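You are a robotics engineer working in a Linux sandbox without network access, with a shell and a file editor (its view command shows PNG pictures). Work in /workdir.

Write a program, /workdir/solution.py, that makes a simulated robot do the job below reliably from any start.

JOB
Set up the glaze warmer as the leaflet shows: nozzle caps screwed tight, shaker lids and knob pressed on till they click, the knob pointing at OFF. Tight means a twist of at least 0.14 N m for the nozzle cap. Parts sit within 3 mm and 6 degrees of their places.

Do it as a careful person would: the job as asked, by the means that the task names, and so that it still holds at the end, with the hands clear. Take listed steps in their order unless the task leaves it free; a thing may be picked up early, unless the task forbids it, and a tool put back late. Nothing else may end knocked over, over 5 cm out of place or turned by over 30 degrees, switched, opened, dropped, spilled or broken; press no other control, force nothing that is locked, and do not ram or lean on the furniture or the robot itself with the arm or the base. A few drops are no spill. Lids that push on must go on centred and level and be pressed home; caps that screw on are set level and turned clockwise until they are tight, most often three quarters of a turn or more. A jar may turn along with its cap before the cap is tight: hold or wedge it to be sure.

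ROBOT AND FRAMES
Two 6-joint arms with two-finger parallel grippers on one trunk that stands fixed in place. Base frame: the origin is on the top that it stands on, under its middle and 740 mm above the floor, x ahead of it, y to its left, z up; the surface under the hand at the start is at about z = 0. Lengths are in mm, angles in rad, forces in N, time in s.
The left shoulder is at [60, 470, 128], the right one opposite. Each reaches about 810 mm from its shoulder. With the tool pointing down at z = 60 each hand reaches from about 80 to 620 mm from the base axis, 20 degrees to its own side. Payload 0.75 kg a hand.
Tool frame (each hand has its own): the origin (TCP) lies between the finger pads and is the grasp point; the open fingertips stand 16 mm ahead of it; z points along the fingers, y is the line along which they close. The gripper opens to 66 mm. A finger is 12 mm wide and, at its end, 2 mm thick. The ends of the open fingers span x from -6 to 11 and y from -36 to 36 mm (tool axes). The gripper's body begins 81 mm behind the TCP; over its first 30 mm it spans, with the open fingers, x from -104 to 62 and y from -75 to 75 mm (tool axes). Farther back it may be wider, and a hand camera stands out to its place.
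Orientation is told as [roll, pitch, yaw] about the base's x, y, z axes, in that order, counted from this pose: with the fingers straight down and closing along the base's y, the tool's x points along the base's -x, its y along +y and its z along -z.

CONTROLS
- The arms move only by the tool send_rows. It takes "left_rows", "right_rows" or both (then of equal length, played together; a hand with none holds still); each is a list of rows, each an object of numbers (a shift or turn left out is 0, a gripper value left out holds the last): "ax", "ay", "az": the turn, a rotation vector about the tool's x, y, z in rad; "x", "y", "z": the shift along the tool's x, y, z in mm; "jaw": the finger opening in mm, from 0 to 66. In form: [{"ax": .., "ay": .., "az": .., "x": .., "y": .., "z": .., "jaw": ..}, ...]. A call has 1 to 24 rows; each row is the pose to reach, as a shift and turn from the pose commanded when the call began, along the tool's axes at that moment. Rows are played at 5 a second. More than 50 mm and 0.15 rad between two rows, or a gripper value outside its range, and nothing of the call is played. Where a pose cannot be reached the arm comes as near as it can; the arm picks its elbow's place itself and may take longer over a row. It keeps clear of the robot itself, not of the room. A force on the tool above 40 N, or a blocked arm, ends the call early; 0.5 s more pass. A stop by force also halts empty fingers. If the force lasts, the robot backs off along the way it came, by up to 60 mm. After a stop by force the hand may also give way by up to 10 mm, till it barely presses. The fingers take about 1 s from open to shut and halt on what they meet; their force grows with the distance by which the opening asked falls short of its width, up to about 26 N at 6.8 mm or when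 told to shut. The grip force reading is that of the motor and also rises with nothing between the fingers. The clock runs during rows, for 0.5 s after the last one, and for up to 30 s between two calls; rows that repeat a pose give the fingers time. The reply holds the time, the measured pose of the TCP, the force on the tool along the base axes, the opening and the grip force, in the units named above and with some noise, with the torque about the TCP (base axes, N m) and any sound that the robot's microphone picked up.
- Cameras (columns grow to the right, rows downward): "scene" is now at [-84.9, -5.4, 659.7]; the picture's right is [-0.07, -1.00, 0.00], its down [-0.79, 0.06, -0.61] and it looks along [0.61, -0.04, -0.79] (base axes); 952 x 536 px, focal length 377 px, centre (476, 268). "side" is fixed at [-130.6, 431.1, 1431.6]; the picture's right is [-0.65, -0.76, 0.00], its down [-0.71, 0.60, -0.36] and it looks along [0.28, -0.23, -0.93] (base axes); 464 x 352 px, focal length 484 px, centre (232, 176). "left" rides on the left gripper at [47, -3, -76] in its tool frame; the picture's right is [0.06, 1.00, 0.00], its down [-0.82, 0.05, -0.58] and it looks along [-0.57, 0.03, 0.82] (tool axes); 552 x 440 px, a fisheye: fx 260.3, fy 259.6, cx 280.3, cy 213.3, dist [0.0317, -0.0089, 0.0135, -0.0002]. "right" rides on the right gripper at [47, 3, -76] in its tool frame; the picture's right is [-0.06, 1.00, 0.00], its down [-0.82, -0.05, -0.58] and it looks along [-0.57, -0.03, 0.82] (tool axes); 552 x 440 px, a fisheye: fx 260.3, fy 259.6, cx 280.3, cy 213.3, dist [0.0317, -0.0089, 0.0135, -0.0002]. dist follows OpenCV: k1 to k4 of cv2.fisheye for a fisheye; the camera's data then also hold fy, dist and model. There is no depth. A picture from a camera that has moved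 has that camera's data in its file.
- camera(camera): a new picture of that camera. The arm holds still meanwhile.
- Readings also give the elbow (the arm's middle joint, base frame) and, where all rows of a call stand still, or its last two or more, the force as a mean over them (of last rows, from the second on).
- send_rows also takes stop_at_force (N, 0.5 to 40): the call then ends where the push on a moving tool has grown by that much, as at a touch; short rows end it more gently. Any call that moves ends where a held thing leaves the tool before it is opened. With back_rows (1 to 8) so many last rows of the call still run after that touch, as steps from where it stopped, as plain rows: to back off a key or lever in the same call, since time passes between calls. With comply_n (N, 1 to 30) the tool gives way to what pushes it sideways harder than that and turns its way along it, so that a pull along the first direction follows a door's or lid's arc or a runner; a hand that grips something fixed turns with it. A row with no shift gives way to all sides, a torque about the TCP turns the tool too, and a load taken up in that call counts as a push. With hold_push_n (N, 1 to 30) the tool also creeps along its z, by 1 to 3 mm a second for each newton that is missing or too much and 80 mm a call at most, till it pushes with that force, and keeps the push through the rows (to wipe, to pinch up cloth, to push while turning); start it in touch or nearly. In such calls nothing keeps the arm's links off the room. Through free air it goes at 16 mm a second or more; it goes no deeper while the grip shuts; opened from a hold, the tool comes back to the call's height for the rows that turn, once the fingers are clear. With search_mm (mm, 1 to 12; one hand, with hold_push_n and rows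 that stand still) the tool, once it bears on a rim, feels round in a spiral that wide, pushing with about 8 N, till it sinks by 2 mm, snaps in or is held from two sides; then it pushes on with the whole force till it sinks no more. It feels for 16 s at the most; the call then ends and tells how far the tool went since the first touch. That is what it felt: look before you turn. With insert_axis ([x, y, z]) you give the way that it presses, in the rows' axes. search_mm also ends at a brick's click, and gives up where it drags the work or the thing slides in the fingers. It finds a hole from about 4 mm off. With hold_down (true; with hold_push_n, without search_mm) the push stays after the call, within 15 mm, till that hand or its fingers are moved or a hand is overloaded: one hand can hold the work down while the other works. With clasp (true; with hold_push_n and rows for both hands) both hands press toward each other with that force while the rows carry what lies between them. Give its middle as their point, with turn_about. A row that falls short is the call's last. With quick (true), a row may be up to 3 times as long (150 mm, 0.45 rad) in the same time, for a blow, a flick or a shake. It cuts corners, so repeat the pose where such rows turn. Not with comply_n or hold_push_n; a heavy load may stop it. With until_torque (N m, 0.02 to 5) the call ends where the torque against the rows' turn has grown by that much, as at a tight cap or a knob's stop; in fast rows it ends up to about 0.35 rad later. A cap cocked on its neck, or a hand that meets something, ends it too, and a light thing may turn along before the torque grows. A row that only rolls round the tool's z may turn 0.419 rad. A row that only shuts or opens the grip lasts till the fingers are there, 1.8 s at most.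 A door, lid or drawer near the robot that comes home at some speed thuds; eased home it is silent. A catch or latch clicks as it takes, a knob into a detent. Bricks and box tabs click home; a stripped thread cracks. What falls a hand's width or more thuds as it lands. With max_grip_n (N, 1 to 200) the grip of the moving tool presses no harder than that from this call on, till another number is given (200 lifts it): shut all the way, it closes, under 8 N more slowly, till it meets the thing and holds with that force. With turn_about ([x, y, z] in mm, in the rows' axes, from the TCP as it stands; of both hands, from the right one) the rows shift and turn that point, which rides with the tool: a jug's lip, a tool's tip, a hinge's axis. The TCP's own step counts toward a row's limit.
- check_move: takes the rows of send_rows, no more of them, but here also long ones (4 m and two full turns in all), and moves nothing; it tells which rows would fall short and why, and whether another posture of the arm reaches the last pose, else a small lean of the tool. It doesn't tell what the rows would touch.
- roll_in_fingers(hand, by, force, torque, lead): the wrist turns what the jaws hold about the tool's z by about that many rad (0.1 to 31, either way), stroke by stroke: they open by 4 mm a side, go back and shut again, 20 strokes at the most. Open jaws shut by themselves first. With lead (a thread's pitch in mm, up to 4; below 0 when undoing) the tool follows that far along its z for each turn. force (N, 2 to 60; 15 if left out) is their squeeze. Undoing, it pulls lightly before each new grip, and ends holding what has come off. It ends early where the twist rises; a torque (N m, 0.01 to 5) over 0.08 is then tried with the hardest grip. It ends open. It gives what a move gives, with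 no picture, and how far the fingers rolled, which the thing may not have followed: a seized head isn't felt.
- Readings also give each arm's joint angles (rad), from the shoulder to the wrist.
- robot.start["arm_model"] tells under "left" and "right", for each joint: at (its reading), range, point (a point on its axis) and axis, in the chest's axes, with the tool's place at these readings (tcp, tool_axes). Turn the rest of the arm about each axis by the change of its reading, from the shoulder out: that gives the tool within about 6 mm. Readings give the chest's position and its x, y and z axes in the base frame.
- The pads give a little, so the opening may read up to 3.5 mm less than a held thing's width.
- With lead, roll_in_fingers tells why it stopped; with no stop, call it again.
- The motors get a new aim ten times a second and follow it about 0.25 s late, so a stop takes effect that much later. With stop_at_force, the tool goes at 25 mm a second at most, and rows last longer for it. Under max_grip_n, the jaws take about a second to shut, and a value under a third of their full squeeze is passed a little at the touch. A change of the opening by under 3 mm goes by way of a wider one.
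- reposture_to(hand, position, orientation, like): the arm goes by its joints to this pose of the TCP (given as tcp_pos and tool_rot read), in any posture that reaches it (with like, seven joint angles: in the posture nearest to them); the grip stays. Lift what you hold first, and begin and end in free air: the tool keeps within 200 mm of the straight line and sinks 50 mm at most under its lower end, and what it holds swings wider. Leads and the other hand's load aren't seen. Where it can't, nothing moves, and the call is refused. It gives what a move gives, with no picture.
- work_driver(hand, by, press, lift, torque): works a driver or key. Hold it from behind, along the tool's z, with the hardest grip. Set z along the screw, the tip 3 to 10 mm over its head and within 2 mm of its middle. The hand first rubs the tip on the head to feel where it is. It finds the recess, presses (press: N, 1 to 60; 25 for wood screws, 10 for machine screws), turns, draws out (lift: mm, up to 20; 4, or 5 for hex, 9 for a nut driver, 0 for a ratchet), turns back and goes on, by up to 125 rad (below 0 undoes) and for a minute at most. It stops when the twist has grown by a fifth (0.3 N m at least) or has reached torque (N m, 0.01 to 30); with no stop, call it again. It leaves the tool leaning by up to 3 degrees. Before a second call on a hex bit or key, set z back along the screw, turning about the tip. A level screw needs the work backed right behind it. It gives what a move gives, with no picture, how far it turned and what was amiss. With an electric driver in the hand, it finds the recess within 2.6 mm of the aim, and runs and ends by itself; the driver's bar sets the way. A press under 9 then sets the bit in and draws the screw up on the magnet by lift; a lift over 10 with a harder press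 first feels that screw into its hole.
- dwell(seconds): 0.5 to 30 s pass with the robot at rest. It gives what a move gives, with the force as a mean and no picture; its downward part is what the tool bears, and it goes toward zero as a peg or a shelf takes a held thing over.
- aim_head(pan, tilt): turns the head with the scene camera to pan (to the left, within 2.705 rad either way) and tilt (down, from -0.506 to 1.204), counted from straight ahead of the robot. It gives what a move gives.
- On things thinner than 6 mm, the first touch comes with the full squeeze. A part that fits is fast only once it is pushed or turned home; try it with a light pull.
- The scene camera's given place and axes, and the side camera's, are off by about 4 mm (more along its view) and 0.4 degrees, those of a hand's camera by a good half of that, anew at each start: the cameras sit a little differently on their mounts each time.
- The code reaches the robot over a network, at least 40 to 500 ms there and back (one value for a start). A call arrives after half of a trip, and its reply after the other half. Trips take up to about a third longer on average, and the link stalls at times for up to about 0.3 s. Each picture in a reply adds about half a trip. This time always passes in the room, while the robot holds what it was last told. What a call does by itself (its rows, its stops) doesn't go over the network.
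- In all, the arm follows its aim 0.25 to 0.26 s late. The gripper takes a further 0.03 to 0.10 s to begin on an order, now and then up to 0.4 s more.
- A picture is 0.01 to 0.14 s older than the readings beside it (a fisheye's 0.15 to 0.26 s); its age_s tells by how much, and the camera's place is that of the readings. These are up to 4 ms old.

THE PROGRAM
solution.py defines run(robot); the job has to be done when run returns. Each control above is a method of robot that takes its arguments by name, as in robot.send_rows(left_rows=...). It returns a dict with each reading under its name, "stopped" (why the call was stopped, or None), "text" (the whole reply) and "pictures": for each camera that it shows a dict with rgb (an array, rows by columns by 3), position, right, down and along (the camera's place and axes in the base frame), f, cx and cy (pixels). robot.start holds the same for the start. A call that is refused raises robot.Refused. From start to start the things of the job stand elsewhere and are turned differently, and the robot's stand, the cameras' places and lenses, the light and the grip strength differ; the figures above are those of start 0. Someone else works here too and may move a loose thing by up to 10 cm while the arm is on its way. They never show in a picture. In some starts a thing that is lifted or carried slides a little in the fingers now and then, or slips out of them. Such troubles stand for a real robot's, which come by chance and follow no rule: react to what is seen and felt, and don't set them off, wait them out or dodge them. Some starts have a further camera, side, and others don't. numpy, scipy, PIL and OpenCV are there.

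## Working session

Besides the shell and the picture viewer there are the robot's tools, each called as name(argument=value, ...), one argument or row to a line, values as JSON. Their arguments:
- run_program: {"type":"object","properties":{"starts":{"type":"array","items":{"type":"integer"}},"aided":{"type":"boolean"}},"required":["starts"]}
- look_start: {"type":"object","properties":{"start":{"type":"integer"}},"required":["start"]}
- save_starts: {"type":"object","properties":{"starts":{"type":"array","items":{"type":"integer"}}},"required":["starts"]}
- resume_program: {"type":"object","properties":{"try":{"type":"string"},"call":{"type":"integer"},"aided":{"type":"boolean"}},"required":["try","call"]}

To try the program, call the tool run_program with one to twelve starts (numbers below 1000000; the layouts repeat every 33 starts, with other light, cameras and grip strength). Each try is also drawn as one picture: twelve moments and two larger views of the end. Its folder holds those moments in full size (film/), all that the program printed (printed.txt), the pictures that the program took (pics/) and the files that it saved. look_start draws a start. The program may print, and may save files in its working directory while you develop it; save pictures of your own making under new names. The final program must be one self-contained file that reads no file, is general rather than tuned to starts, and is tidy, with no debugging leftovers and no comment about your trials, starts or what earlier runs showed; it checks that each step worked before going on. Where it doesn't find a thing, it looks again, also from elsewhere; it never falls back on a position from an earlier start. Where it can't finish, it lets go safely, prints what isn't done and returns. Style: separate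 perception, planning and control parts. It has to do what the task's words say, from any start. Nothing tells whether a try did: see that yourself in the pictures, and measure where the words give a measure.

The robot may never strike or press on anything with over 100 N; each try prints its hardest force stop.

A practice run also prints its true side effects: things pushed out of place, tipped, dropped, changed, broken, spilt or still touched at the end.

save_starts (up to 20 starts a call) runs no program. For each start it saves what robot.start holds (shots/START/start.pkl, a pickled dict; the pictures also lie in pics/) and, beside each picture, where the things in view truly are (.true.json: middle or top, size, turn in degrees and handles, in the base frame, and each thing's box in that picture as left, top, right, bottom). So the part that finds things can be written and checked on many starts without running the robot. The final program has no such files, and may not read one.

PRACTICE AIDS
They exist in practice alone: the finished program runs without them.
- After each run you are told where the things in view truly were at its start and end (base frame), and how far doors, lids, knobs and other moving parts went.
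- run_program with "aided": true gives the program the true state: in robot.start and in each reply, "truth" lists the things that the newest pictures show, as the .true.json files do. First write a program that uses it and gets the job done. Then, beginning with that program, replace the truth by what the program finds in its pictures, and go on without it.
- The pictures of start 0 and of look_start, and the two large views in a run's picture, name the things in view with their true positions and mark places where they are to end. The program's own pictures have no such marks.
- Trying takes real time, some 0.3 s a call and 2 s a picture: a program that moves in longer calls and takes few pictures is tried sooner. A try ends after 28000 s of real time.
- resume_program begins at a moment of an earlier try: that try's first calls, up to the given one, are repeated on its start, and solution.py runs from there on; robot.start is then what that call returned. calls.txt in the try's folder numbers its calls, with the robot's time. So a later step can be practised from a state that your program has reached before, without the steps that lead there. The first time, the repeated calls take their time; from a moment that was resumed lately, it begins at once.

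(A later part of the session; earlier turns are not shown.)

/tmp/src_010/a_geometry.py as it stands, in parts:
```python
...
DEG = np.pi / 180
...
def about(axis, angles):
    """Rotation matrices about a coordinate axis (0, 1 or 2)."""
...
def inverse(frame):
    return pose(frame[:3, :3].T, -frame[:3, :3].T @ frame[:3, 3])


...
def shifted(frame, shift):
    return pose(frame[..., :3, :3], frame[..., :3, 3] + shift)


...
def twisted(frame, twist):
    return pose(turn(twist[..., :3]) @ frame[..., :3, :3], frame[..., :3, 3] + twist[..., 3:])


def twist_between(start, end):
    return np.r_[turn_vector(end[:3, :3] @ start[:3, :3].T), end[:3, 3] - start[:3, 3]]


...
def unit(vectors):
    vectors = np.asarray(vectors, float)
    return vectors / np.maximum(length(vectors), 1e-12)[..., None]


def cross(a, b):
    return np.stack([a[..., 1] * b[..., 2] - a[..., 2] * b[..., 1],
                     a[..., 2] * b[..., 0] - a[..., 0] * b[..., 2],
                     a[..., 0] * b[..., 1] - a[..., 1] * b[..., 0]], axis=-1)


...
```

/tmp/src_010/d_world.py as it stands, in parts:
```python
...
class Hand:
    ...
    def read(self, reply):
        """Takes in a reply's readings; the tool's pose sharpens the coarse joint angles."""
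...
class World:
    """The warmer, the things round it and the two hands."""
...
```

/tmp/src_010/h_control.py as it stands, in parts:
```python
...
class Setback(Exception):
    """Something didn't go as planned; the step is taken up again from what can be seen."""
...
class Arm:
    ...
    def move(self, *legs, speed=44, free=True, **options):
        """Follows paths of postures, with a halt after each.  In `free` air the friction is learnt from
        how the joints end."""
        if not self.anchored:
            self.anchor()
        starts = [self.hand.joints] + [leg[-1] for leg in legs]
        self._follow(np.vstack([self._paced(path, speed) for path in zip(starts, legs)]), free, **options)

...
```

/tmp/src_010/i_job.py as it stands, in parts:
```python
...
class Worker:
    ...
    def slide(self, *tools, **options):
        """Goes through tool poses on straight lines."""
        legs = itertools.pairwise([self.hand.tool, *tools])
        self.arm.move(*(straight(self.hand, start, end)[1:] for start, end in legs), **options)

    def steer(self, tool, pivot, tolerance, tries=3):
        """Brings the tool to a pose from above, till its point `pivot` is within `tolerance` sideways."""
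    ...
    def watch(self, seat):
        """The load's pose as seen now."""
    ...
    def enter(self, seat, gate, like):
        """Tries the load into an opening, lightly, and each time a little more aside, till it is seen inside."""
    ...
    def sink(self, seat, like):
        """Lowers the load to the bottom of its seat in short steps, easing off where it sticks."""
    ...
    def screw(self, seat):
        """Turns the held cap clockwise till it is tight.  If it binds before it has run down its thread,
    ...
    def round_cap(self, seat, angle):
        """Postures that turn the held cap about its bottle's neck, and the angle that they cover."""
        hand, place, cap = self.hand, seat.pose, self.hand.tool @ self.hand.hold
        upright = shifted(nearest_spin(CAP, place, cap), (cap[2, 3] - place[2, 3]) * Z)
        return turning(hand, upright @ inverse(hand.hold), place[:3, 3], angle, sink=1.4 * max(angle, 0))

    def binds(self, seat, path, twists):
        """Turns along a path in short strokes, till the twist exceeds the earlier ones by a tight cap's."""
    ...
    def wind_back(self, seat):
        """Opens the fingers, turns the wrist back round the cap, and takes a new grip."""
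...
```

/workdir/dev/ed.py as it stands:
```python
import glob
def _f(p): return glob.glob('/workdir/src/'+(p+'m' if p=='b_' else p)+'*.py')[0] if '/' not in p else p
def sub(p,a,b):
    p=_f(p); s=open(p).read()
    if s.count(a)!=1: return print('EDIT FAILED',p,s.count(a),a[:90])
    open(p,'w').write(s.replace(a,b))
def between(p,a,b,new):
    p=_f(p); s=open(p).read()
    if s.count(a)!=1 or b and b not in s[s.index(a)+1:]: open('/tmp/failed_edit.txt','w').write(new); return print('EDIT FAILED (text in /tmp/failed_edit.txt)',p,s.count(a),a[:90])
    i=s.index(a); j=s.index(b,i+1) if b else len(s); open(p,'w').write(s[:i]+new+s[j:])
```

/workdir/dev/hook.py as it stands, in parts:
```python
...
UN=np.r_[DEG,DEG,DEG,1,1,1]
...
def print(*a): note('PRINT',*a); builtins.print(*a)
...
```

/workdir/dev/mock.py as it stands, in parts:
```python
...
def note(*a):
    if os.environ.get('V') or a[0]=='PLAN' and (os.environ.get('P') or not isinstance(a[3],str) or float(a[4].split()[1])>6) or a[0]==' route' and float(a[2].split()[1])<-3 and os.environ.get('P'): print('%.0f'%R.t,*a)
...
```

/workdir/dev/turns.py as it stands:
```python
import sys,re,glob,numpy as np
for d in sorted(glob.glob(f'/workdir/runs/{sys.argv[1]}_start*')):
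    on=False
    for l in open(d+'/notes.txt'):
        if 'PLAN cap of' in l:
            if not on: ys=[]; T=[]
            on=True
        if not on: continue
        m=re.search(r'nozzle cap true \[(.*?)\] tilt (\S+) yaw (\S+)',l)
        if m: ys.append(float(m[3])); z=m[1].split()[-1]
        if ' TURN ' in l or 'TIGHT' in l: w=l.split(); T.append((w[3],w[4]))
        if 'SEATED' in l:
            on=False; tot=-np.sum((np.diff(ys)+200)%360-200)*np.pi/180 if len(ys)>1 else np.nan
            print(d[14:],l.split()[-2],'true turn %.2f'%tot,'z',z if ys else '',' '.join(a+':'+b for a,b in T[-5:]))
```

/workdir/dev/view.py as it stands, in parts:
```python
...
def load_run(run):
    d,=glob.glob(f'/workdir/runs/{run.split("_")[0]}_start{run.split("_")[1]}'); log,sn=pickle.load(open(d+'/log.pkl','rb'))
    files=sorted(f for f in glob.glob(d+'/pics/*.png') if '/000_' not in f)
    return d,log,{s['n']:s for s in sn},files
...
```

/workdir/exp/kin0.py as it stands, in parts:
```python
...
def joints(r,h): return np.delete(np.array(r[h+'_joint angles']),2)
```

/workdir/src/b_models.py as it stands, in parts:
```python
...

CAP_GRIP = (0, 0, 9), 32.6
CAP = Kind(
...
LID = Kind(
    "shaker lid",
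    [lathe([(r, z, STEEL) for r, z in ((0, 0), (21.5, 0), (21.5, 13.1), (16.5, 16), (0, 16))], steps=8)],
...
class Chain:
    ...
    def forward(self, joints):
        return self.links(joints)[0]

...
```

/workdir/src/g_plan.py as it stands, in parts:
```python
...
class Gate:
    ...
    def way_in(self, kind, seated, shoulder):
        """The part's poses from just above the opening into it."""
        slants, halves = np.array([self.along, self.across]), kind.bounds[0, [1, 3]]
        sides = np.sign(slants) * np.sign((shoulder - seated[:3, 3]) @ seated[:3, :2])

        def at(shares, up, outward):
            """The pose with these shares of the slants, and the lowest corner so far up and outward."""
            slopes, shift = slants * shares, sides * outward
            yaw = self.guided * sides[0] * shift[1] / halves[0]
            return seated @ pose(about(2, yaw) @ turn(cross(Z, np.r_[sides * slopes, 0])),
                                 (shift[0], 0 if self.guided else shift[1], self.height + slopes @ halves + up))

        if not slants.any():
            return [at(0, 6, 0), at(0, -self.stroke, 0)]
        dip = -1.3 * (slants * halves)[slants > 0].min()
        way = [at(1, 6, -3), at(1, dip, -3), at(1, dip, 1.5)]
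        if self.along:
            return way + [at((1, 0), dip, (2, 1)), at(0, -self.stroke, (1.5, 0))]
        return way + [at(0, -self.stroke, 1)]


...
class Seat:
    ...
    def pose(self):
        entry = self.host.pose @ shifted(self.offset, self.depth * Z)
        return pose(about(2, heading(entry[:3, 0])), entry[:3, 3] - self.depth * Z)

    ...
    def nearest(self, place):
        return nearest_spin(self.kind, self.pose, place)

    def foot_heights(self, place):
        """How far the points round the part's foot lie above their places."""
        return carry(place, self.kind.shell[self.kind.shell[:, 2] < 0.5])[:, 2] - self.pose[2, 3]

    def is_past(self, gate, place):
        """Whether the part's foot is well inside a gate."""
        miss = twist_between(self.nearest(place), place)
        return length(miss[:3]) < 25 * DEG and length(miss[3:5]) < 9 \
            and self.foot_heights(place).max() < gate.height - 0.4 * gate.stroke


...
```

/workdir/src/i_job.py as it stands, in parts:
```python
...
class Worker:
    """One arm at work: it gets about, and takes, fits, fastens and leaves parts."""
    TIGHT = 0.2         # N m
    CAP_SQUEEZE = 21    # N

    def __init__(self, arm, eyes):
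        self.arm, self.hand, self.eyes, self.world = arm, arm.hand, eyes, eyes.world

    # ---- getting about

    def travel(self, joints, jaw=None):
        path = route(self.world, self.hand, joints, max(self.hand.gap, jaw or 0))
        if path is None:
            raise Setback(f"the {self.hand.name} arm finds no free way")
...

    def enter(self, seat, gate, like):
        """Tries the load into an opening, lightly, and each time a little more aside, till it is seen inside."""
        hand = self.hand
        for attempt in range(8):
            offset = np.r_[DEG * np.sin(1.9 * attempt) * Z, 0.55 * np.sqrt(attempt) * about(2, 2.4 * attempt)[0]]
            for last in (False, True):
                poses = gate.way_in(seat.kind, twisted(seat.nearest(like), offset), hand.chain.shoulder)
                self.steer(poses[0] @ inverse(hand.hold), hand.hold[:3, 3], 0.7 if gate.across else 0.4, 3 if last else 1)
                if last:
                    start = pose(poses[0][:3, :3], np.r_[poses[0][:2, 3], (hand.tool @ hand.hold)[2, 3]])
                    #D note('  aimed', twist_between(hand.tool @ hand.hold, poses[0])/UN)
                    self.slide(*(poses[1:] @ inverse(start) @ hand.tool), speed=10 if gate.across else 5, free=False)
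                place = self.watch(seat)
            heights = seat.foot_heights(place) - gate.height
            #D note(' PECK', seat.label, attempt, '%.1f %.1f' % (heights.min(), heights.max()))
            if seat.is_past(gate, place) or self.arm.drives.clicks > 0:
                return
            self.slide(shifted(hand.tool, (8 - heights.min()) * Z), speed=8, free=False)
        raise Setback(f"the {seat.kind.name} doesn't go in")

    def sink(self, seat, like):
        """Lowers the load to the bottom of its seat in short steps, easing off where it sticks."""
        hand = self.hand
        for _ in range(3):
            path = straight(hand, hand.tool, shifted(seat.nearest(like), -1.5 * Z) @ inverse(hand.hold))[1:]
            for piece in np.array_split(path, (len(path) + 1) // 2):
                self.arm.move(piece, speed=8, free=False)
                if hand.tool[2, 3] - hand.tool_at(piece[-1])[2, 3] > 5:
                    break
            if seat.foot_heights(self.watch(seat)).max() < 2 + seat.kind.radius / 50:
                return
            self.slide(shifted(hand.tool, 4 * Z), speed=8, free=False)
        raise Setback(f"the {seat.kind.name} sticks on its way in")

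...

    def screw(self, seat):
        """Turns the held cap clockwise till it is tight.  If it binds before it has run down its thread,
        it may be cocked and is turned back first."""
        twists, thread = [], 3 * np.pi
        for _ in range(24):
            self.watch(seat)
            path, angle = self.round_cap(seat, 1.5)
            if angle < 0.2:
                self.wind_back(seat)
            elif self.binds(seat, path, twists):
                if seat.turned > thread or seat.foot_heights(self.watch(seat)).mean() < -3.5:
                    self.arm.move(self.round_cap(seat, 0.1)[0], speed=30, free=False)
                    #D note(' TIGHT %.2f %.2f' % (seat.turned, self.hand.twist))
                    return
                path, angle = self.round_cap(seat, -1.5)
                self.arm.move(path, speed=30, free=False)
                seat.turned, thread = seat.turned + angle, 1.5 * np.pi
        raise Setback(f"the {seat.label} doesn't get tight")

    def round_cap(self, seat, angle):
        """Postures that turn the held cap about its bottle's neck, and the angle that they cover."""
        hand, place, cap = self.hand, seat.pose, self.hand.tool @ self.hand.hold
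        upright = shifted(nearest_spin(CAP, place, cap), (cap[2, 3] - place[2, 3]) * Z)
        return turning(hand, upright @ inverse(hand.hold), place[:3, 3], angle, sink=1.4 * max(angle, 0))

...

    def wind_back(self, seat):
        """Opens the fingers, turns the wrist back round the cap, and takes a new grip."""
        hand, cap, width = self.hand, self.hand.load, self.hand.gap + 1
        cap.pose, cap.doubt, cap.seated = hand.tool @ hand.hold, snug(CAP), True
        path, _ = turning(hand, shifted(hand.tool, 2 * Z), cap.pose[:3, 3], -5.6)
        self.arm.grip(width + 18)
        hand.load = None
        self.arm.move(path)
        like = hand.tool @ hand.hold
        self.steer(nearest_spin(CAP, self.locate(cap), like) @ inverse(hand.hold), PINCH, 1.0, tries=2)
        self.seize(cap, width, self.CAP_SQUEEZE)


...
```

```bash
cd /workdir; awk '($1>=550 && $1<=562) || ($1>=606 && $1<=716)' runs/010_start23/notes.txt | grep "PECK\|aimed\| pic \|PRINT\|confirm\|PLAN" | cut -c1-130 | sed 's/shaker lid/lid/;s/  */ /g' | awk '/ pic /{last=$0;next}{if(last)print last; last=""; print}'; awk '($1>=608 && $1<=618)' runs/010_start23/notes.txt | cut -c1-200
```

```text
551 1070 pic 141 red shaker true [-52.0 98.0 92.0] tilt 0 yaw -83.0 est-true [-0.4 0.1 -0.8] tilt 0.1
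554 1076 aimed [ 0.2 -0.1 0.2 -0.3 -0.4 -0.6]
556 1078 pic 142 red shaker true [-53.0 99.0 79.0] tilt 0 yaw -84.0 est-true [-0.1 -0.5 -0.5] tilt 0.5
556 1078 PECK red shaker 0 -6.7 -6.3
561 1084 pic 144 red shaker true [-53.0 98.0 74.0] tilt 0 yaw -84.0 est-true [-0.1 -0.2 0.3] tilt 0.2
561 1084 confirm 0.91 0.92 [ 0.2 0.1 0.7 0.0 -0.3 0.3] [ 0.3 1.6 -0.0 -1.5 -0.1 0.9]
561 1084 PLAN yellow shaker right final cost 1.0 lean 15 15 [ 199.9 -250.1 42.2]
608 1166 pic 162 lid true [-55.0 99.0 117.0] tilt 1 yaw -118.0 est-true [-0.2 -0.7 0.2] tilt 0.4
611 1172 aimed [-0.0 0.3 0.0 -1.1 -1.0 0.0]
613 1173 pic 163 lid true [-52.0 101.0 109.0] tilt 7 yaw -118.0 est-true [-0.4 -0.5 0.5] tilt 6.3
613 1173 PECK lid of the red shaker 0 -5.0 -0.3
616 1178 pic 164 lid true [-53.0 98.0 115.0] tilt 1 yaw -115.0 est-true [-0.9 -0.6 0.2] tilt 0.6
619 1184 aimed [-0.3 -0.1 0.0 -0.3 -0.8 -1.2]
621 1186 pic 165 lid true [-53.0 100.0 111.0] tilt 0 yaw -116.0 est-true [-0.4 -0.2 0.3] tilt 0.8
621 1186 PECK lid of the red shaker 1 -1.1 -0.6
624 1190 pic 166 lid true [-52.0 100.0 121.0] tilt 0 yaw -118.0 est-true [-0.3 -0.2 0.1] tilt 0.3
625 1192 aimed [-0.1 0.0 0.1 0.4 0.1 -0.7]
627 1194 pic 167 lid true [-53.0 101.0 111.0] tilt 2 yaw -117.0 est-true [-0.3 -0.9 0.0] tilt 1.6
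627 1194 PECK lid of the red shaker 2 -2.0 -0.7
630 1198 pic 168 lid true [-52.0 99.0 115.0] tilt 1 yaw -117.0 est-true [-0.4 -0.7 0.7] tilt 0.6
631 1200 aimed [ 0.0 -0.2 0.1 -0.4 0.1 -1.0]
633 1202 pic 169 lid true [-52.0 100.0 109.0] tilt 2 yaw -116.0 est-true [-0.8 -1.0 0.9] tilt 1.8
633 1202 PECK lid of the red shaker 3 -2.7 -1.4
636 1206 pic 170 lid true [-53.0 100.0 116.0] tilt 1 yaw -114.0 est-true [-0.7 -1.1 0.3] tilt 0.4
639 1212 aimed [ 0.0 -0.2 -0.0 0.6 0.2 -0.9]
641 1214 pic 171 lid true [-53.0 101.0 111.0] tilt 1 yaw -114.0 est-true [-0.4 -0.6 0.3] tilt 0.3
641 1214 PECK lid of the red shaker 4 -0.8 -0.6
644 1218 pic 172 lid true [-51.0 101.0 119.0] tilt 1 yaw -115.0 est-true [-0.3 -0.4 0.3] tilt 0.0
647 1223 aimed [-0.1 -0.1 0.0 0.5 -0.2 -0.9]
649 1225 pic 173 lid true [-52.0 100.0 110.0] tilt 3 yaw -115.0 est-true [-0.3 0.4 0.4] tilt 1.1
649 1225 PECK lid of the red shaker 5 -2.0 -1.1
652 1229 pic 174 lid true [-53.0 98.0 117.0] tilt 3 yaw -116.0 est-true [-0.5 -0.3 0.2] tilt 2.2
655 1235 aimed [-0.0 0.0 -0.0 -0.1 0.2 -0.4]
657 1237 pic 175 lid true [-52.0 98.0 110.0] tilt 0 yaw -116.0 est-true [-0.8 -0.1 0.2] tilt 0.8
657 1237 PECK lid of the red shaker 6 -2.0 -1.5
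660 1241 pic 176 lid true [-52.0 99.0 121.0] tilt 0 yaw -114.0 est-true [-0.3 0.3 0.2] tilt 0.2
661 1243 aimed [-0.0 -0.1 -0.2 -0.3 -0.1 0.1]
663 1245 pic 177 lid true [-52.0 101.0 111.0] tilt 2 yaw -113.0 est-true [-0.2 -0.1 -0.3] tilt 0.9
663 1245 PECK lid of the red shaker 7 -1.6 -1.0
664 1247 PRINT in mount <run_path>.Setback: the lid doesn't go in
664 1247 PRINT the lid doesn't go in
664 1247 PLAN lid right final cost 8.9 lean 48 49 [228.6 126.9 110.7]
668 1252 pic 179 lid true [-53.0 99.0 118.0] tilt 1 yaw -137.0 est-true [-0.1 -0.2 0.6] tilt 0.2
670 1256 aimed [-0.1 0.1 0.0 -0.3 -0.1 -0.9]
672 1258 pic 180 lid true [-52.0 100.0 110.0] tilt 1 yaw -136.0 est-true [-0.1 -0.4 0.2] tilt 0.2
672 1258 PECK lid of the red shaker 0 -1.9 -1.7
675 1262 pic 181 lid true [-52.0 99.0 117.0] tilt 1 yaw -135.0 est-true [-0.8 -0.1 0.7] tilt 0.2
675 1262 aimed [ 0.1 -0.2 0.0 -0.0 -0.2 0.4]
677 1264 pic 182 lid true [-52.0 99.0 105.0] tilt 1 yaw -135.0 est-true [-0.5 -0.4 0.5] tilt 0.4
677 1264 PECK lid of the red shaker 1 -6.5 -6.3
681 1270 pic 183 lid true [-53.0 98.0 104.0] tilt 0 yaw -135.0 est-true [0.3 0.3 0.1] tilt 0.6
681 1270 confirm 0.75 0.74 [ 0.5 -0.4 -0.1 -0.2 -0.6 0.2] [ 0.6 -0.4 -0.0 -0.4 -0.9 0.3]
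681 1270 PLAN lid right final cost 4.0 lean 15 15 [ 295.2 -290.2 19.9]
690 1288 pic 187 lid true [-52.0 38.0 114.0] tilt 0 yaw 139.0 est-true [-1.0 -0.0 0.8] tilt 0.6
693 1295 aimed [ 0.2 0.1 -0.2 -0.7 -0.5 2.6]
695 1296 pic 188 lid true [-52.0 40.0 111.0] tilt 0 yaw 139.0 est-true [-0.4 -0.2 -0.2] tilt 0.7
695 1296 PECK lid of the yellow shaker 0 -2.2 -1.7
698 1301 pic 189 lid true [-51.0 37.0 112.0] tilt 1 yaw 139.0 est-true [-0.3 0.3 0.5] tilt 1.4
701 1307 aimed [-0.0 0.1 -0.1 0.1 0.3 -2.5]
703 1309 pic 190 lid true [-53.0 39.0 111.0] tilt 1 yaw 140.0 est-true [-0.4 -0.2 0.5] tilt 0.6
703 1309 PECK lid of the yellow shaker 1 -1.4 -1.0
706 1313 pic 191 lid true [-52.0 40.0 123.0] tilt 1 yaw 138.0 est-true [-0.4 -0.0 0.1] tilt 0.7
709 1319 aimed [ 0.2 0.1 0.0 -0.1 0.5 -0.4]
711 1320 pic 192 lid true [-52.0 39.0 110.0] tilt 1 yaw 138.0 est-true [-0.1 0.4 0.3] tilt 0.8
711 1320 PECK lid of the yellow shaker 2 -2.7 -2.1
608 1166    load 0.89 [-0.2  0.3 -0.3 -0.1  0.0 -0.1] 0.89 [-0.2  0.3 -0.4 -0.1 -0.0 -0.2]
608 1166    look r [ 0.0 -0.0  0.1  0.0 -0.1  0.2] sd [0.0 0.1 0.0 0.1 0.1 0.1] warm0.86 red 0.92 yell0.93 stra0.95 well0.74 choc0.82 
608 1166    pic 162 shaker lid true [-55.0  99.0 117.0] tilt 1 yaw -118.0 est-true [-0.2 -0.7  0.2] tilt 0.4
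608 1166   steer [ 0.2 -0.3 -0.6  2.2 -0.6  1.1]
609 1169   mv r 4 dq [ -0.6  -4.5   5.9 -10.7  -7.2  12.8] miss [-0.4 -0.6 -2.4  3.8  3.7 -4.5] lead [ 3.0 -8.2  3.3  0.8 -7.7 -1.6] ++++-- free F8
609 1169   steer [ 0.0 -0.1 -0.2  0.4  0.0 -0.9]
610 1170   mv r 4 dq [ 0.4  0.6  2.4 -3.8 -3.7  4.5] miss [-0.7  0.5 -3.5  3.9  1.7 -4.8] lead [ 3.4 -8.6  4.9 -1.3 -7.2  0.8] ++++-- free F4
610 1170   steer [-0.1 -0.1 -0.2  0.1 -0.5 -0.9]
611 1172   mv r 4 dq [ 0.7 -0.5  3.5 -3.9 -1.7  4.8] miss [ 0.2  4.3 -6.8 -5.1  1.1  1.0] lead [  2.9 -12.1   8.8   5.9  -6.9  -3.3] ++++-- free F5
611 1172   aimed [-0.0  0.3  0.0 -1.1 -1.0  0.0]
612 1173   mv r 4 dq [  0.1   8.2  29.3   0.4 -37.4  -0.2] miss [ 0.9 -2.1 -6.2  1.9 -0.6 -1.8] lead [ 1.9 -6.8  9.4  3.5 -4.9 -1.3] 0++0-0 touch F16
613 1173    load 0.82 [ 1.0  7.1  0.7  0.6 -0.1 -0.8] 0.82 [ 1.1  7.6  0.8  1.0 -0.1 -1.4]
613 1173    look r [ 0.0  0.2 -0.1 -0.0 -0.1  0.1] sd [0.0 0.1 0.0 0.1 0.1 0.1] warm0.84 red 0.92 yell0.94 well0.69 choc0.83 
613 1173    pic 163 shaker lid true [-52.0 101.0 109.0] tilt 7 yaw -118.0 est-true [-0.4 -0.5  0.5] tilt 6.3
613 1173  PECK lid of the red shaker 0 -5.0 -0.3
614 1176   mv r 3 dq [ -0.3  -8.0 -29.9   0.2  37.9   0.2] miss [ 0.3  1.9  3.8 -0.7 -3.9 -0.2] lead [  1.8 -47.0 -21.1   4.1   6.5  -1.3] 0--0+0 touch F9
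614 1176   steer [ 6.3 -0.9  2.3 -0.7 -1.8 -2.0]
615 1178   mv r 7 dq [ -12.4  -73.8  176.1   64.9 -209.9  -88.7] miss [-0.9  3.9  0.5  3.7  2.8 -4.2] lead [  3.9 -12.1   2.7  -1.3  -8.3   1.4] ++++-- free F7
616 1178    load 0.85 [ 0.7  7.3  0.2  0.5 -0.0 -0.8] 0.86 [ 0.5  7.7  0.0  0.7 -0.1 -0.9]
616 1178    look r [-0.1 -0.1  0.0 -0.3  0.3 -0.0] sd [0.1 0.1 0.1 0.1 0.1 0.1] warm0.85 red 0.93 yell0.94 well0.66 choc0.84 
616 1178    pic 164 shaker lid true [-53.0  98.0 115.0] tilt 1 yaw -115.0 est-true [-0.9 -0.6  0.2] tilt 0.6
616 1178   steer [ 0.6 -0.1 -0.7  0.6  0.4  2.9]
617 1181   mv r 5 dq [  1.8  -6.4   5.3 -10.6 -10.3  20.0] miss [ 1.4  2.0  1.1 -2.4  1.7 -0.5] lead [  2.3 -13.4   1.8   1.8  -9.5   0.8] ++++-- free F9
617 1181   steer [ 0.3  0.1 -0.1  0.7  0.5  1.9]
618 1182   mv r 5 dq [-1.4 -2.0 -1.1  2.4 -1.7  0.5] miss [-0.5  1.3 -0.3 -3.6 -0.2  1.2] lead [  3.4 -13.8   2.9   4.3  -8.7  -0.6] ++++-- free F9
618 1182   steer [ 0.1  0.1  0.0 -0.8  0.2  0.7]
```

```bash
cd /workdir; cat > dev/stray.py <<'E'
from view import *
import re
for s in sys.argv[2:]:
    run=f'{sys.argv[1]}_{s}'; d,log,sn,files=load_run(run); W=World(log[0][2]); out=[]
    for l in open(d+'/notes.txt'):
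        if 'aimed' in l: aim=np.array(l.split('[')[1].strip(']\n').split(),float)
        if 'PECK' in l and 'plate' not in l and 'insert' not in l:
            w=l.split(); n=int(w[0]); S=sn[n]; h=W.hands[S['cam']=='right']; P=[]
            ms=[r for a,_,r in log[:n] if a=='send_rows'][-2:]
            for m in ms: h.read(m); P.append((h.chain.forward(h.joints)@S['hold'])[:3,3])
            u=unit((P[0]-h.chain.shoulder)*[1,1,0]); v=cross(Z,u); dd=P[1]-P[0]
            out.append(f"{w[3][:3]}{S['cam'][0]} e{h.joints[2]:.1f} a{-aim[3:]@u:+.1f}{-aim[3:]@v:+.1f} d{dd@u:+.1f}{dd@v:+.1f}{'*' if float(w[-1])>-2.8 else ''}")
    print(run,' | '.join(out))
E
OMP_NUM_THREADS=1 python3 dev/stray.py 010 23 27 3 15
```

```text
010_23 ther e1.8 a-0.7-0.8 d-0.7+1.2 | chol e1.3 a+0.1+0.2 d-0.2-0.0 | strl e1.0 a+0.4+0.3 d-0.4-0.9 | panl e1.0 a-0.6-0.3 d-0.2-0.4 | capr e0.9 a+0.1+0.2 d-0.6-0.1 | capr e0.8 a-0.1-0.0 d-0.1-0.2 | capr e1.0 a-0.1+0.3 d+0.2-0.7 | redl e1.8 a-0.2+0.4 d+0.4-0.1 | yelr e1.2 a+0.2+0.7 d-0.1-0.2 | blur e1.2 a+0.0+0.2 d+0.9-0.1 | lidr e1.1 a+1.3-0.8 d+1.8+0.8* | lidr e1.3 a+0.9-0.1 d+1.5+0.5* | lidr e1.3 a-0.2+0.4 d+1.3-0.0* | lidr e1.3 a+0.0-0.4 d+1.1+0.9* | lidr e1.4 a-0.4+0.5 d+1.9-1.2* | lidr e1.4 a+0.1+0.5 d+0.7-0.2* | lidr e1.5 a-0.2-0.2 d+0.3-0.0* | lidr e1.5 a+0.2-0.3 d+0.9-0.5* | lidr e1.5 a+0.2-0.3 d+0.8-0.4* | lidr e1.5 a+0.2+0.1 d+0.6-1.0 | lidr e1.1 a+0.7-0.5 d+1.2+0.1* | lidr e1.2 a-0.3+0.0 d+0.7-0.3* | lidr e1.1 a-0.4-0.2 d+0.8-0.8* | lidr e1.2 a-0.3+0.1 d+0.1-0.3* | lidr e1.2 a+0.2+0.5 d+0.4-0.6* | lidr e1.2 a-0.7-0.1 d-0.0+0.8 | lidr e1.4 a+0.0+1.2 d+0.0-0.4 | hear e1.6 a+0.4+0.3 d+0.1-0.0
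010_27 ther e1.8 a+1.8-1.4 d+4.1+2.0* | ther e1.8 a-0.9+1.5 d+1.0+0.5 | chol e1.3 a-0.4+0.0 d+0.3-1.2 | panl e1.0 a-0.6+0.1 d+0.2-0.7 | capr e0.9 a+0.2-1.4 d+0.7+0.8 | capr e1.0 a+0.3-0.1 d-0.4-0.2 | redr e1.2 a-1.5+1.1 d+0.9-0.4 | yelr e1.1 a-0.6+0.3 d+0.7-0.3 | blur e1.2 a-0.4-0.1 d-0.5+0.4 | lidr e1.1 a+0.6+0.9 d-0.3-0.2 | lidr e1.1 a+0.2-1.1 d+1.8+0.8* | lidr e1.3 a-0.9+0.3 d+0.9-0.5* | lidr e1.3 a-0.9+0.1 d+1.1+0.0* | lidr e1.2 a-0.3+0.3 d+0.9+0.2* | lidr e1.3 a+0.2-0.0 d+0.7+0.1* | lidr e1.2 a-0.2+0.1 d+1.2+0.5* | lidr e1.3 a-0.2+0.7 d+1.2-0.9* | lidr e1.3 a-0.1+0.1 d+1.2+0.1* | lidr e1.3 a-0.3-0.6 d+0.4+0.6 | lidr e1.2 a-0.4+0.8 d-0.6-0.3 | hear e1.7 a-0.1-0.4 d+0.4-0.1
010_3 ther e1.5 a-0.1+0.0 d-0.0+0.4 | strl e1.1 a-0.3-0.1 d+0.8+0.1 | panl e1.1 a+0.9-0.1 d+0.0-0.4 | capr e0.7 a+0.6-0.1 d+0.5+0.6 | capr e1.1 a+0.1-0.1 d+0.1-0.4 | redl e2.1 a-0.9-0.9 d+0.9-0.2 | yelr e1.1 a-0.3-0.1 d-0.1-0.5 | blul e1.4 a+0.6-1.0 d+0.5+0.1* | blul e1.4 a-0.1-0.0 d+0.6-0.3* | blul e1.4 a+0.3-0.0 d+0.6-0.6 | lidl e1.9 a-0.5+0.4 d+0.3-0.7 | lidr e1.0 a-0.4+0.3 d+0.3-0.3 | lidr e1.0 a+0.2-0.0 d+0.2+0.3 | hear e1.2 a+0.3+0.0 d+0.8+0.0* | hear e1.2 a-1.2+0.2 d+1.5-0.3
010_15 ther e2.0 a-0.3+0.5 d-0.4-0.0 | chol e1.5 a-0.2-0.2 d+0.5+0.2 | strl e1.6 a+0.4+0.2 d+1.4-1.1 | panl e0.8 a+0.2+0.1 d-1.0+0.2 | capr e1.0 a+0.4+0.0 d-0.5+0.2 | capr e1.0 a-0.3+0.1 d-0.0-0.1 | capr e1.3 a-0.4+0.0 d+0.1+0.4 | redr e1.1 a+0.0-0.2 d+0.5-0.4 | yelr e1.2 a+0.1-0.4 d-0.2+0.9 | blur e1.3 a+0.2-0.4 d+0.2+0.2 | lidr e1.1 a-0.4-0.1 d+0.8+0.1 | lidr e1.1 a+0.9-0.3 d+0.5+0.6* | lidr e1.3 a-0.3+0.1 d-0.1+0.1 | lidr e1.5 a+0.4+0.1 d+0.3+0.1 | hear e1.9 a-0.1+0.1 d+0.6+0.3
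```

```bash
cd /workdir; cat > /tmp/e1.py <<'E'
import sys; sys.path.insert(0,'dev')
from ed import *
between('i_','    def enter(self, seat, gate, like):','    def sink(self, seat, like):','''    def enter(self, seat, gate, like):
        """Tries the load into an opening, lightly, till it is seen inside.  Each time it aims a little more
        aside, and makes up for how the earlier strokes have strayed."""
        hand, strayed = self.hand, np.zeros(3)
        for attempt in range(8):
            aside = 0.45 * np.sqrt(attempt) * about(2, 2.4 * attempt)[0] - strayed / (attempt + 0.3)
            aim = np.r_[DEG * np.sin(1.9 * attempt) * Z, aside]
            for last in (False, True):
                poses = gate.way_in(seat.kind, twisted(seat.nearest(like), aim), hand.chain.shoulder)
                self.steer(poses[0] @ inverse(hand.hold), hand.hold[:3, 3], 0.7 if gate.across else 0.4, 3 if last else 1)
                reached = (hand.tool @ hand.hold)[:3, 3]
                if last:
                    start = pose(poses[0][:3, :3], np.r_[poses[0][:2, 3], reached[2]])
                    #D note('  aimed', twist_between(hand.tool @ hand.hold, poses[0])/UN)
                    self.slide(*(poses[1:] @ inverse(start) @ hand.tool), speed=10 if gate.across else 5, free=False)
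                place = self.watch(seat)
            heights = seat.foot_heights(place) - gate.height
            #D note(' PECK', seat.label, attempt, '%.1f %.1f' % (heights.min(), heights.max()))
            if seat.is_past(gate, place) or self.arm.drives.clicks > 0:
                return
            if not gate.across:
                strayed[:2] += np.clip(place[:2, 3] - reached[:2], -1.5, 1.5)
            self.slide(shifted(hand.tool, (8 - heights.min()) * Z), speed=8, free=False)
        raise Setback(f"the {seat.kind.name} doesn't go in")

''')
between('i_','    def screw(self, seat):','    def round_cap(self, seat, angle):','''    def screw(self, seat):
        """Turns the held cap clockwise till it has run down its thread and binds under two grips in a row.
        If it binds at the very start, it may be cocked and is turned back first."""
        twists, bound_at = [], -np.inf
        for _ in range(28):
            self.watch(seat)
            path, angle = self.round_cap(seat, 1.5)
            if angle < 0.2:
                self.wind_back(seat)
            elif self.binds(seat, path, twists):
                if self.THREAD < seat.turned < bound_at + 1:
                    #D note(' TIGHT %.2f %.2f' % (seat.turned, self.hand.twist))
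                    return
                if seat.turned > np.pi:
                    bound_at = seat.turned
                    self.wind_back(seat, 1.5)
                else:
                    path, angle = self.round_cap(seat, -1.5)
                    self.arm.move(path, speed=30, free=False)
                    seat.turned += angle
        raise Setback(f"the {seat.label} doesn't get tight")

''')
sub('i_','def wind_back(self, seat):','def wind_back(self, angle=5.6):')
sub('i_','cap.pose[:3, 3], -5.6)','cap.pose[:3, 3], -angle)')
sub('i_','self.wind_back(seat)','self.wind_back()')
sub('i_','self.wind_back(seat, 1.5)','self.wind_back(1.5)')
sub('i_','''    TIGHT = 0.2         # N m
    CAP_SQUEEZE = 21    # N
''','''    TIGHT = 0.2             # N m
    THREAD = 4 * np.pi      # rad
    CAP_SQUEEZE = 21        # N
''')
sub('g_','gate.height - 0.4 * gate.stroke','gate.height - 2.8')
sub('g_','return way + [at(0, -self.stroke, 1)]','return way + [at(0, -self.stroke, 0)]')
sub('b_','CAP_GRIP = (0, 0, 9), 32.6','CAP_GRIP = (0, 0, 10), 32.6')
E
python3 /tmp/e1.py
for s in 5 15 27; do echo == $s; grep -n "isn't where" runs/010_start$s/notes.txt | cut -c1-80; done; awk '($1>=640 && $1<=702)' runs/010_start5/notes.txt | grep "PECK\|aimed\| pic \|PRINT\|confirm\|PLAN\|MISSED\|look\|TEXT" | cut -c1-190 | sed 's/shaker lid/lid/;s/  */ /g'
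```

```text
== 5
1306:650 1194 PRINT the shaker lid isn't where it was
1325:661 1216 PRINT the shaker lid isn't where it was
1344:672 1238 PRINT the shaker lid isn't where it was
1362:682 1260 PRINT the shaker lid isn't where it was
== 15
992:484 877 PRINT the red shaker isn't where it was
1000:486 880 PRINT the red shaker isn't where it was
== 27
867:426 782 PRINT the yellow shaker isn't where it was
875:428 786 PRINT the yellow shaker isn't where it was
640 1178 look r [ 0.1 0.1 0.1 0.1 -0.1 0.5] sd [0.0 0.1 0.0 0.1 0.1 0.1] warm0.83 yell0.83 blue0.89 well0.78 stra0.92 shak0.86 red nan chocnan 
640 1178 pic 168 lid true [-53.0 39.0 106.0] tilt 4 yaw 103.0 est-true [-0.0 -0.4 1.3] tilt 3.7
640 1178 PECK lid of the yellow shaker 0 -6.6 -3.9
641 1179 TEXT send_rows heard: snap
644 1183 look r [ 0.0 -0.1 0.0 -0.2 0.3 -0.8] sd [0.0 0.1 0.0 0.1 0.1 0.1] warm0.87 shak0.73 blue0.79 nozznan pand0.87 yell0.70 well0.78 stranan 
644 1183 pic 169 lid true [-53.0 38.0 104.0] tilt 0 yaw 104.0 est-true [ 0.1 -0.6 0.5] tilt 0.2
644 1183 confirm 0.73 0.73 [-0.2 0.1 2.0 0.1 -0.8 -0.1] [-0.2 0.0 0.0 0.0 -0.8 -0.1]
644 1183 PLAN lid right final cost 2.8 lean 17 15 [ 331.5 -345.6 18.1]
647 1192 look r [-0.5 0.6 -0.1 1.0 1.4 -0.5] sd [0.2 0.4 0.0 1.6 0.5 0.5] warm0.96 shak0.70 
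647 1192 pic 170 lid true [ 5.0 -425.0 18.0] tilt 32 yaw 81.0 est-true [-0.2 -0.1 0.2] tilt 31.3
649 1194 look r [ 0.2 0.1 0.1 -0.1 -0.2 0.4] sd [0.2 0.3 0.1 1.3 0.3 0.3] warmnan shak0.54 
650 1194 look r [ 0.3 0.2 0.1 0.3 -0.2 0.2] sd [0.2 0.4 0.1 1.8 0.3 0.3] warmnan shak0.54 AGAIN
650 1194 look r [ 0.9 -0.1 0.1 -0.3 -1.1 0.5] sd [0.3 1.3 0.1 6.0 0.6 3.8] warmnan AGAIN
650 1194 MISSED lid lost [ 330.0 -344.6 18.2] focus
650 1194 pic 172 lid true [ 5.0 -425.0 18.0] tilt 32 yaw 81.0 est-true [-0.2 -0.1 0.2] tilt 31.3
650 1194 PRINT the lid isn't where it was
655 1205 look r [-0.2 -0.3 -0.1 -0.2 1.3 0.9] sd [0.1 0.1 0.0 0.6 0.5 0.9] warm0.83 
656 1208 PLAN lid right final cost 2.9 lean 18 15 [ 331.0 -344.7 18.2]
658 1214 look r [-0.2 0.2 0.1 0.7 0.5 -0.1] sd [0.2 0.4 0.0 1.6 0.5 0.6] warm0.92 shak0.72 
658 1214 pic 175 lid true [ 5.0 -425.0 18.0] tilt 32 yaw 81.0 est-true [-0.0 -0.2 0.5] tilt 31.6
660 1216 look r [ 0.2 -0.4 -0.0 -1.2 -0.5 0.6] sd [0.2 0.3 0.1 1.3 0.3 0.6] warmnan shak0.55 
661 1216 look r [ 0.4 -0.9 0.0 -3.3 -0.7 0.7] sd [0.2 0.5 0.1 1.8 0.4 0.6] warmnan shak0.53 AGAIN
661 1216 look r [ 0.4 -0.1 -0.0 -0.6 -0.9 0.0] sd [0.3 1.2 0.1 5.7 0.5 3.7] warmnan AGAIN
661 1216 MISSED lid lost [ 330.2 -344.7 18.5] focus
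661 1216 pic 177 lid true [ 5.0 -425.0 18.0] tilt 32 yaw 81.0 est-true [-0.0 -0.2 0.5] tilt 31.6
661 1216 PRINT the lid isn't where it was
666 1227 look r [ 0.0 0.0 -0.0 0.0 0.3 0.1] sd [0.1 0.1 0.0 0.5 0.4 0.8] warm0.82 
667 1230 PLAN lid right final cost 3.5 lean 18 15 [ 331.0 -344.7 18.1]
669 1235 look r [-0.1 0.2 -0.0 0.6 0.3 -0.1] sd [0.2 0.4 0.0 1.5 0.4 0.6] warm0.92 shak0.68 
669 1235 pic 180 lid true [ 5.0 -425.0 18.0] tilt 32 yaw 81.0 est-true [-0.0 -0.2 0.5] tilt 31.8
671 1238 look r [ 0.2 -0.2 0.0 -0.1 -0.3 0.4] sd [0.2 0.3 0.1 1.3 0.3 0.5] warmnan shak0.55 
672 1238 look r [ 0.3 -0.5 0.1 -1.3 -0.5 0.5] sd [0.2 0.5 0.1 1.8 0.4 0.6] warmnan shak0.56 AGAIN
672 1238 look r [ 0.5 -0.1 -0.0 0.0 -0.8 -0.1] sd [0.3 1.2 0.1 5.8 0.6 3.7] warmnan AGAIN
672 1238 MISSED lid lost [ 330.2 -344.7 18.5] focus
672 1238 pic 182 lid true [ 5.0 -425.0 18.0] tilt 32 yaw 81.0 est-true [-0.0 -0.2 0.5] tilt 31.8
672 1238 PRINT the lid isn't where it was
677 1249 look r [-0.0 0.0 -0.0 -0.2 0.1 0.2] sd [0.1 0.1 0.0 0.5 0.4 0.8] warm0.85 
678 1252 PLAN lid right final cost 3.5 lean 18 15 [ 330.8 -344.6 18.2]
680 1257 look r [-0.2 0.2 0.2 0.6 0.4 -0.1] sd [0.2 0.4 0.0 1.5 0.5 0.6] warm0.91 shak0.71 
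680 1257 pic 185 lid true [ 5.0 -425.0 18.0] tilt 32 yaw 81.0 est-true [-0.1 -0.3 0.6] tilt 31.6
682 1260 look r [ 0.2 -0.2 -0.0 -0.4 -0.5 0.5] sd [0.2 0.3 0.1 1.3 0.3 0.5] warmnan shak0.55 
682 1260 look r [ 0.3 -0.1 -0.1 -0.1 -0.7 0.1] sd [0.2 0.5 0.1 2.1 0.4 1.3] warmnan 
682 1260 MISSED lid lost [ 330.2 -344.7 18.6] focus
682 1260 pic 186 lid true [ 5.0 -425.0 18.0] tilt 32 yaw 81.0 est-true [-0.1 -0.3 0.6] tilt 31.6
682 1260 PRINT the lid isn't where it was
687 1270 look r [-0.1 -0.0 0.0 0.3 0.1 0.2] sd [0.1 0.1 0.0 0.5 0.4 0.8] warm0.83 
688 1273 PLAN lid right final cost 5.3 lean 21 15 [ 330.7 -344.6 18.3]
690 1279 look r [-0.1 0.4 0.1 1.0 -0.0 -0.1] sd [0.2 0.4 0.1 1.7 0.5 0.8] warm0.80 shak0.70 
690 1279 pic 189 lid true [ 5.0 -425.0 18.0] tilt 32 yaw 81.0 est-true [ 0.3 -0.6 0.7] tilt 31.7
692 1281 look r [ 0.3 -0.5 -0.1 -1.2 -0.7 0.8] sd [0.2 0.3 0.1 1.3 0.3 0.6] warmnan shak0.63 
692 1281 pic 190 lid true [ 5.0 -425.0 18.0] tilt 32 yaw 81.0 est-true [ 0.4 -0.1 0.6] tilt 32.2
697 1292 look r [-0.1 -0.0 -0.1 0.6 0.2 -0.2] sd [0.0 0.0 0.0 0.1 0.1 0.1] warm0.85 blue0.75 nozz0.61 yell0.80 pandnan ther0.80 well0.76 stra0.84 
697 1292 pic 191 lid true [-52.0 -22.0 134.0] tilt 0 yaw -115.0 est-true [0.2 0.5 0.4] tilt 1.0
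699 1295 look r [0.1 0.0 0.1 0.3 0.1 0.3] sd [0.0 0.0 0.0 0.1 0.1 0.1] warm0.85 blue0.81 shak0.72 yellnan nozz0.63 pandnan ther0.74 well0.73 
699 1295 pic 192 lid true [-52.0 -22.0 118.0] tilt 1 yaw -115.0 est-true [-0.1 0.3 0.9] tilt 0.2
702 1301 aimed [-0.0 0.1 0.2 -0.6 0.1 -1.6]
```

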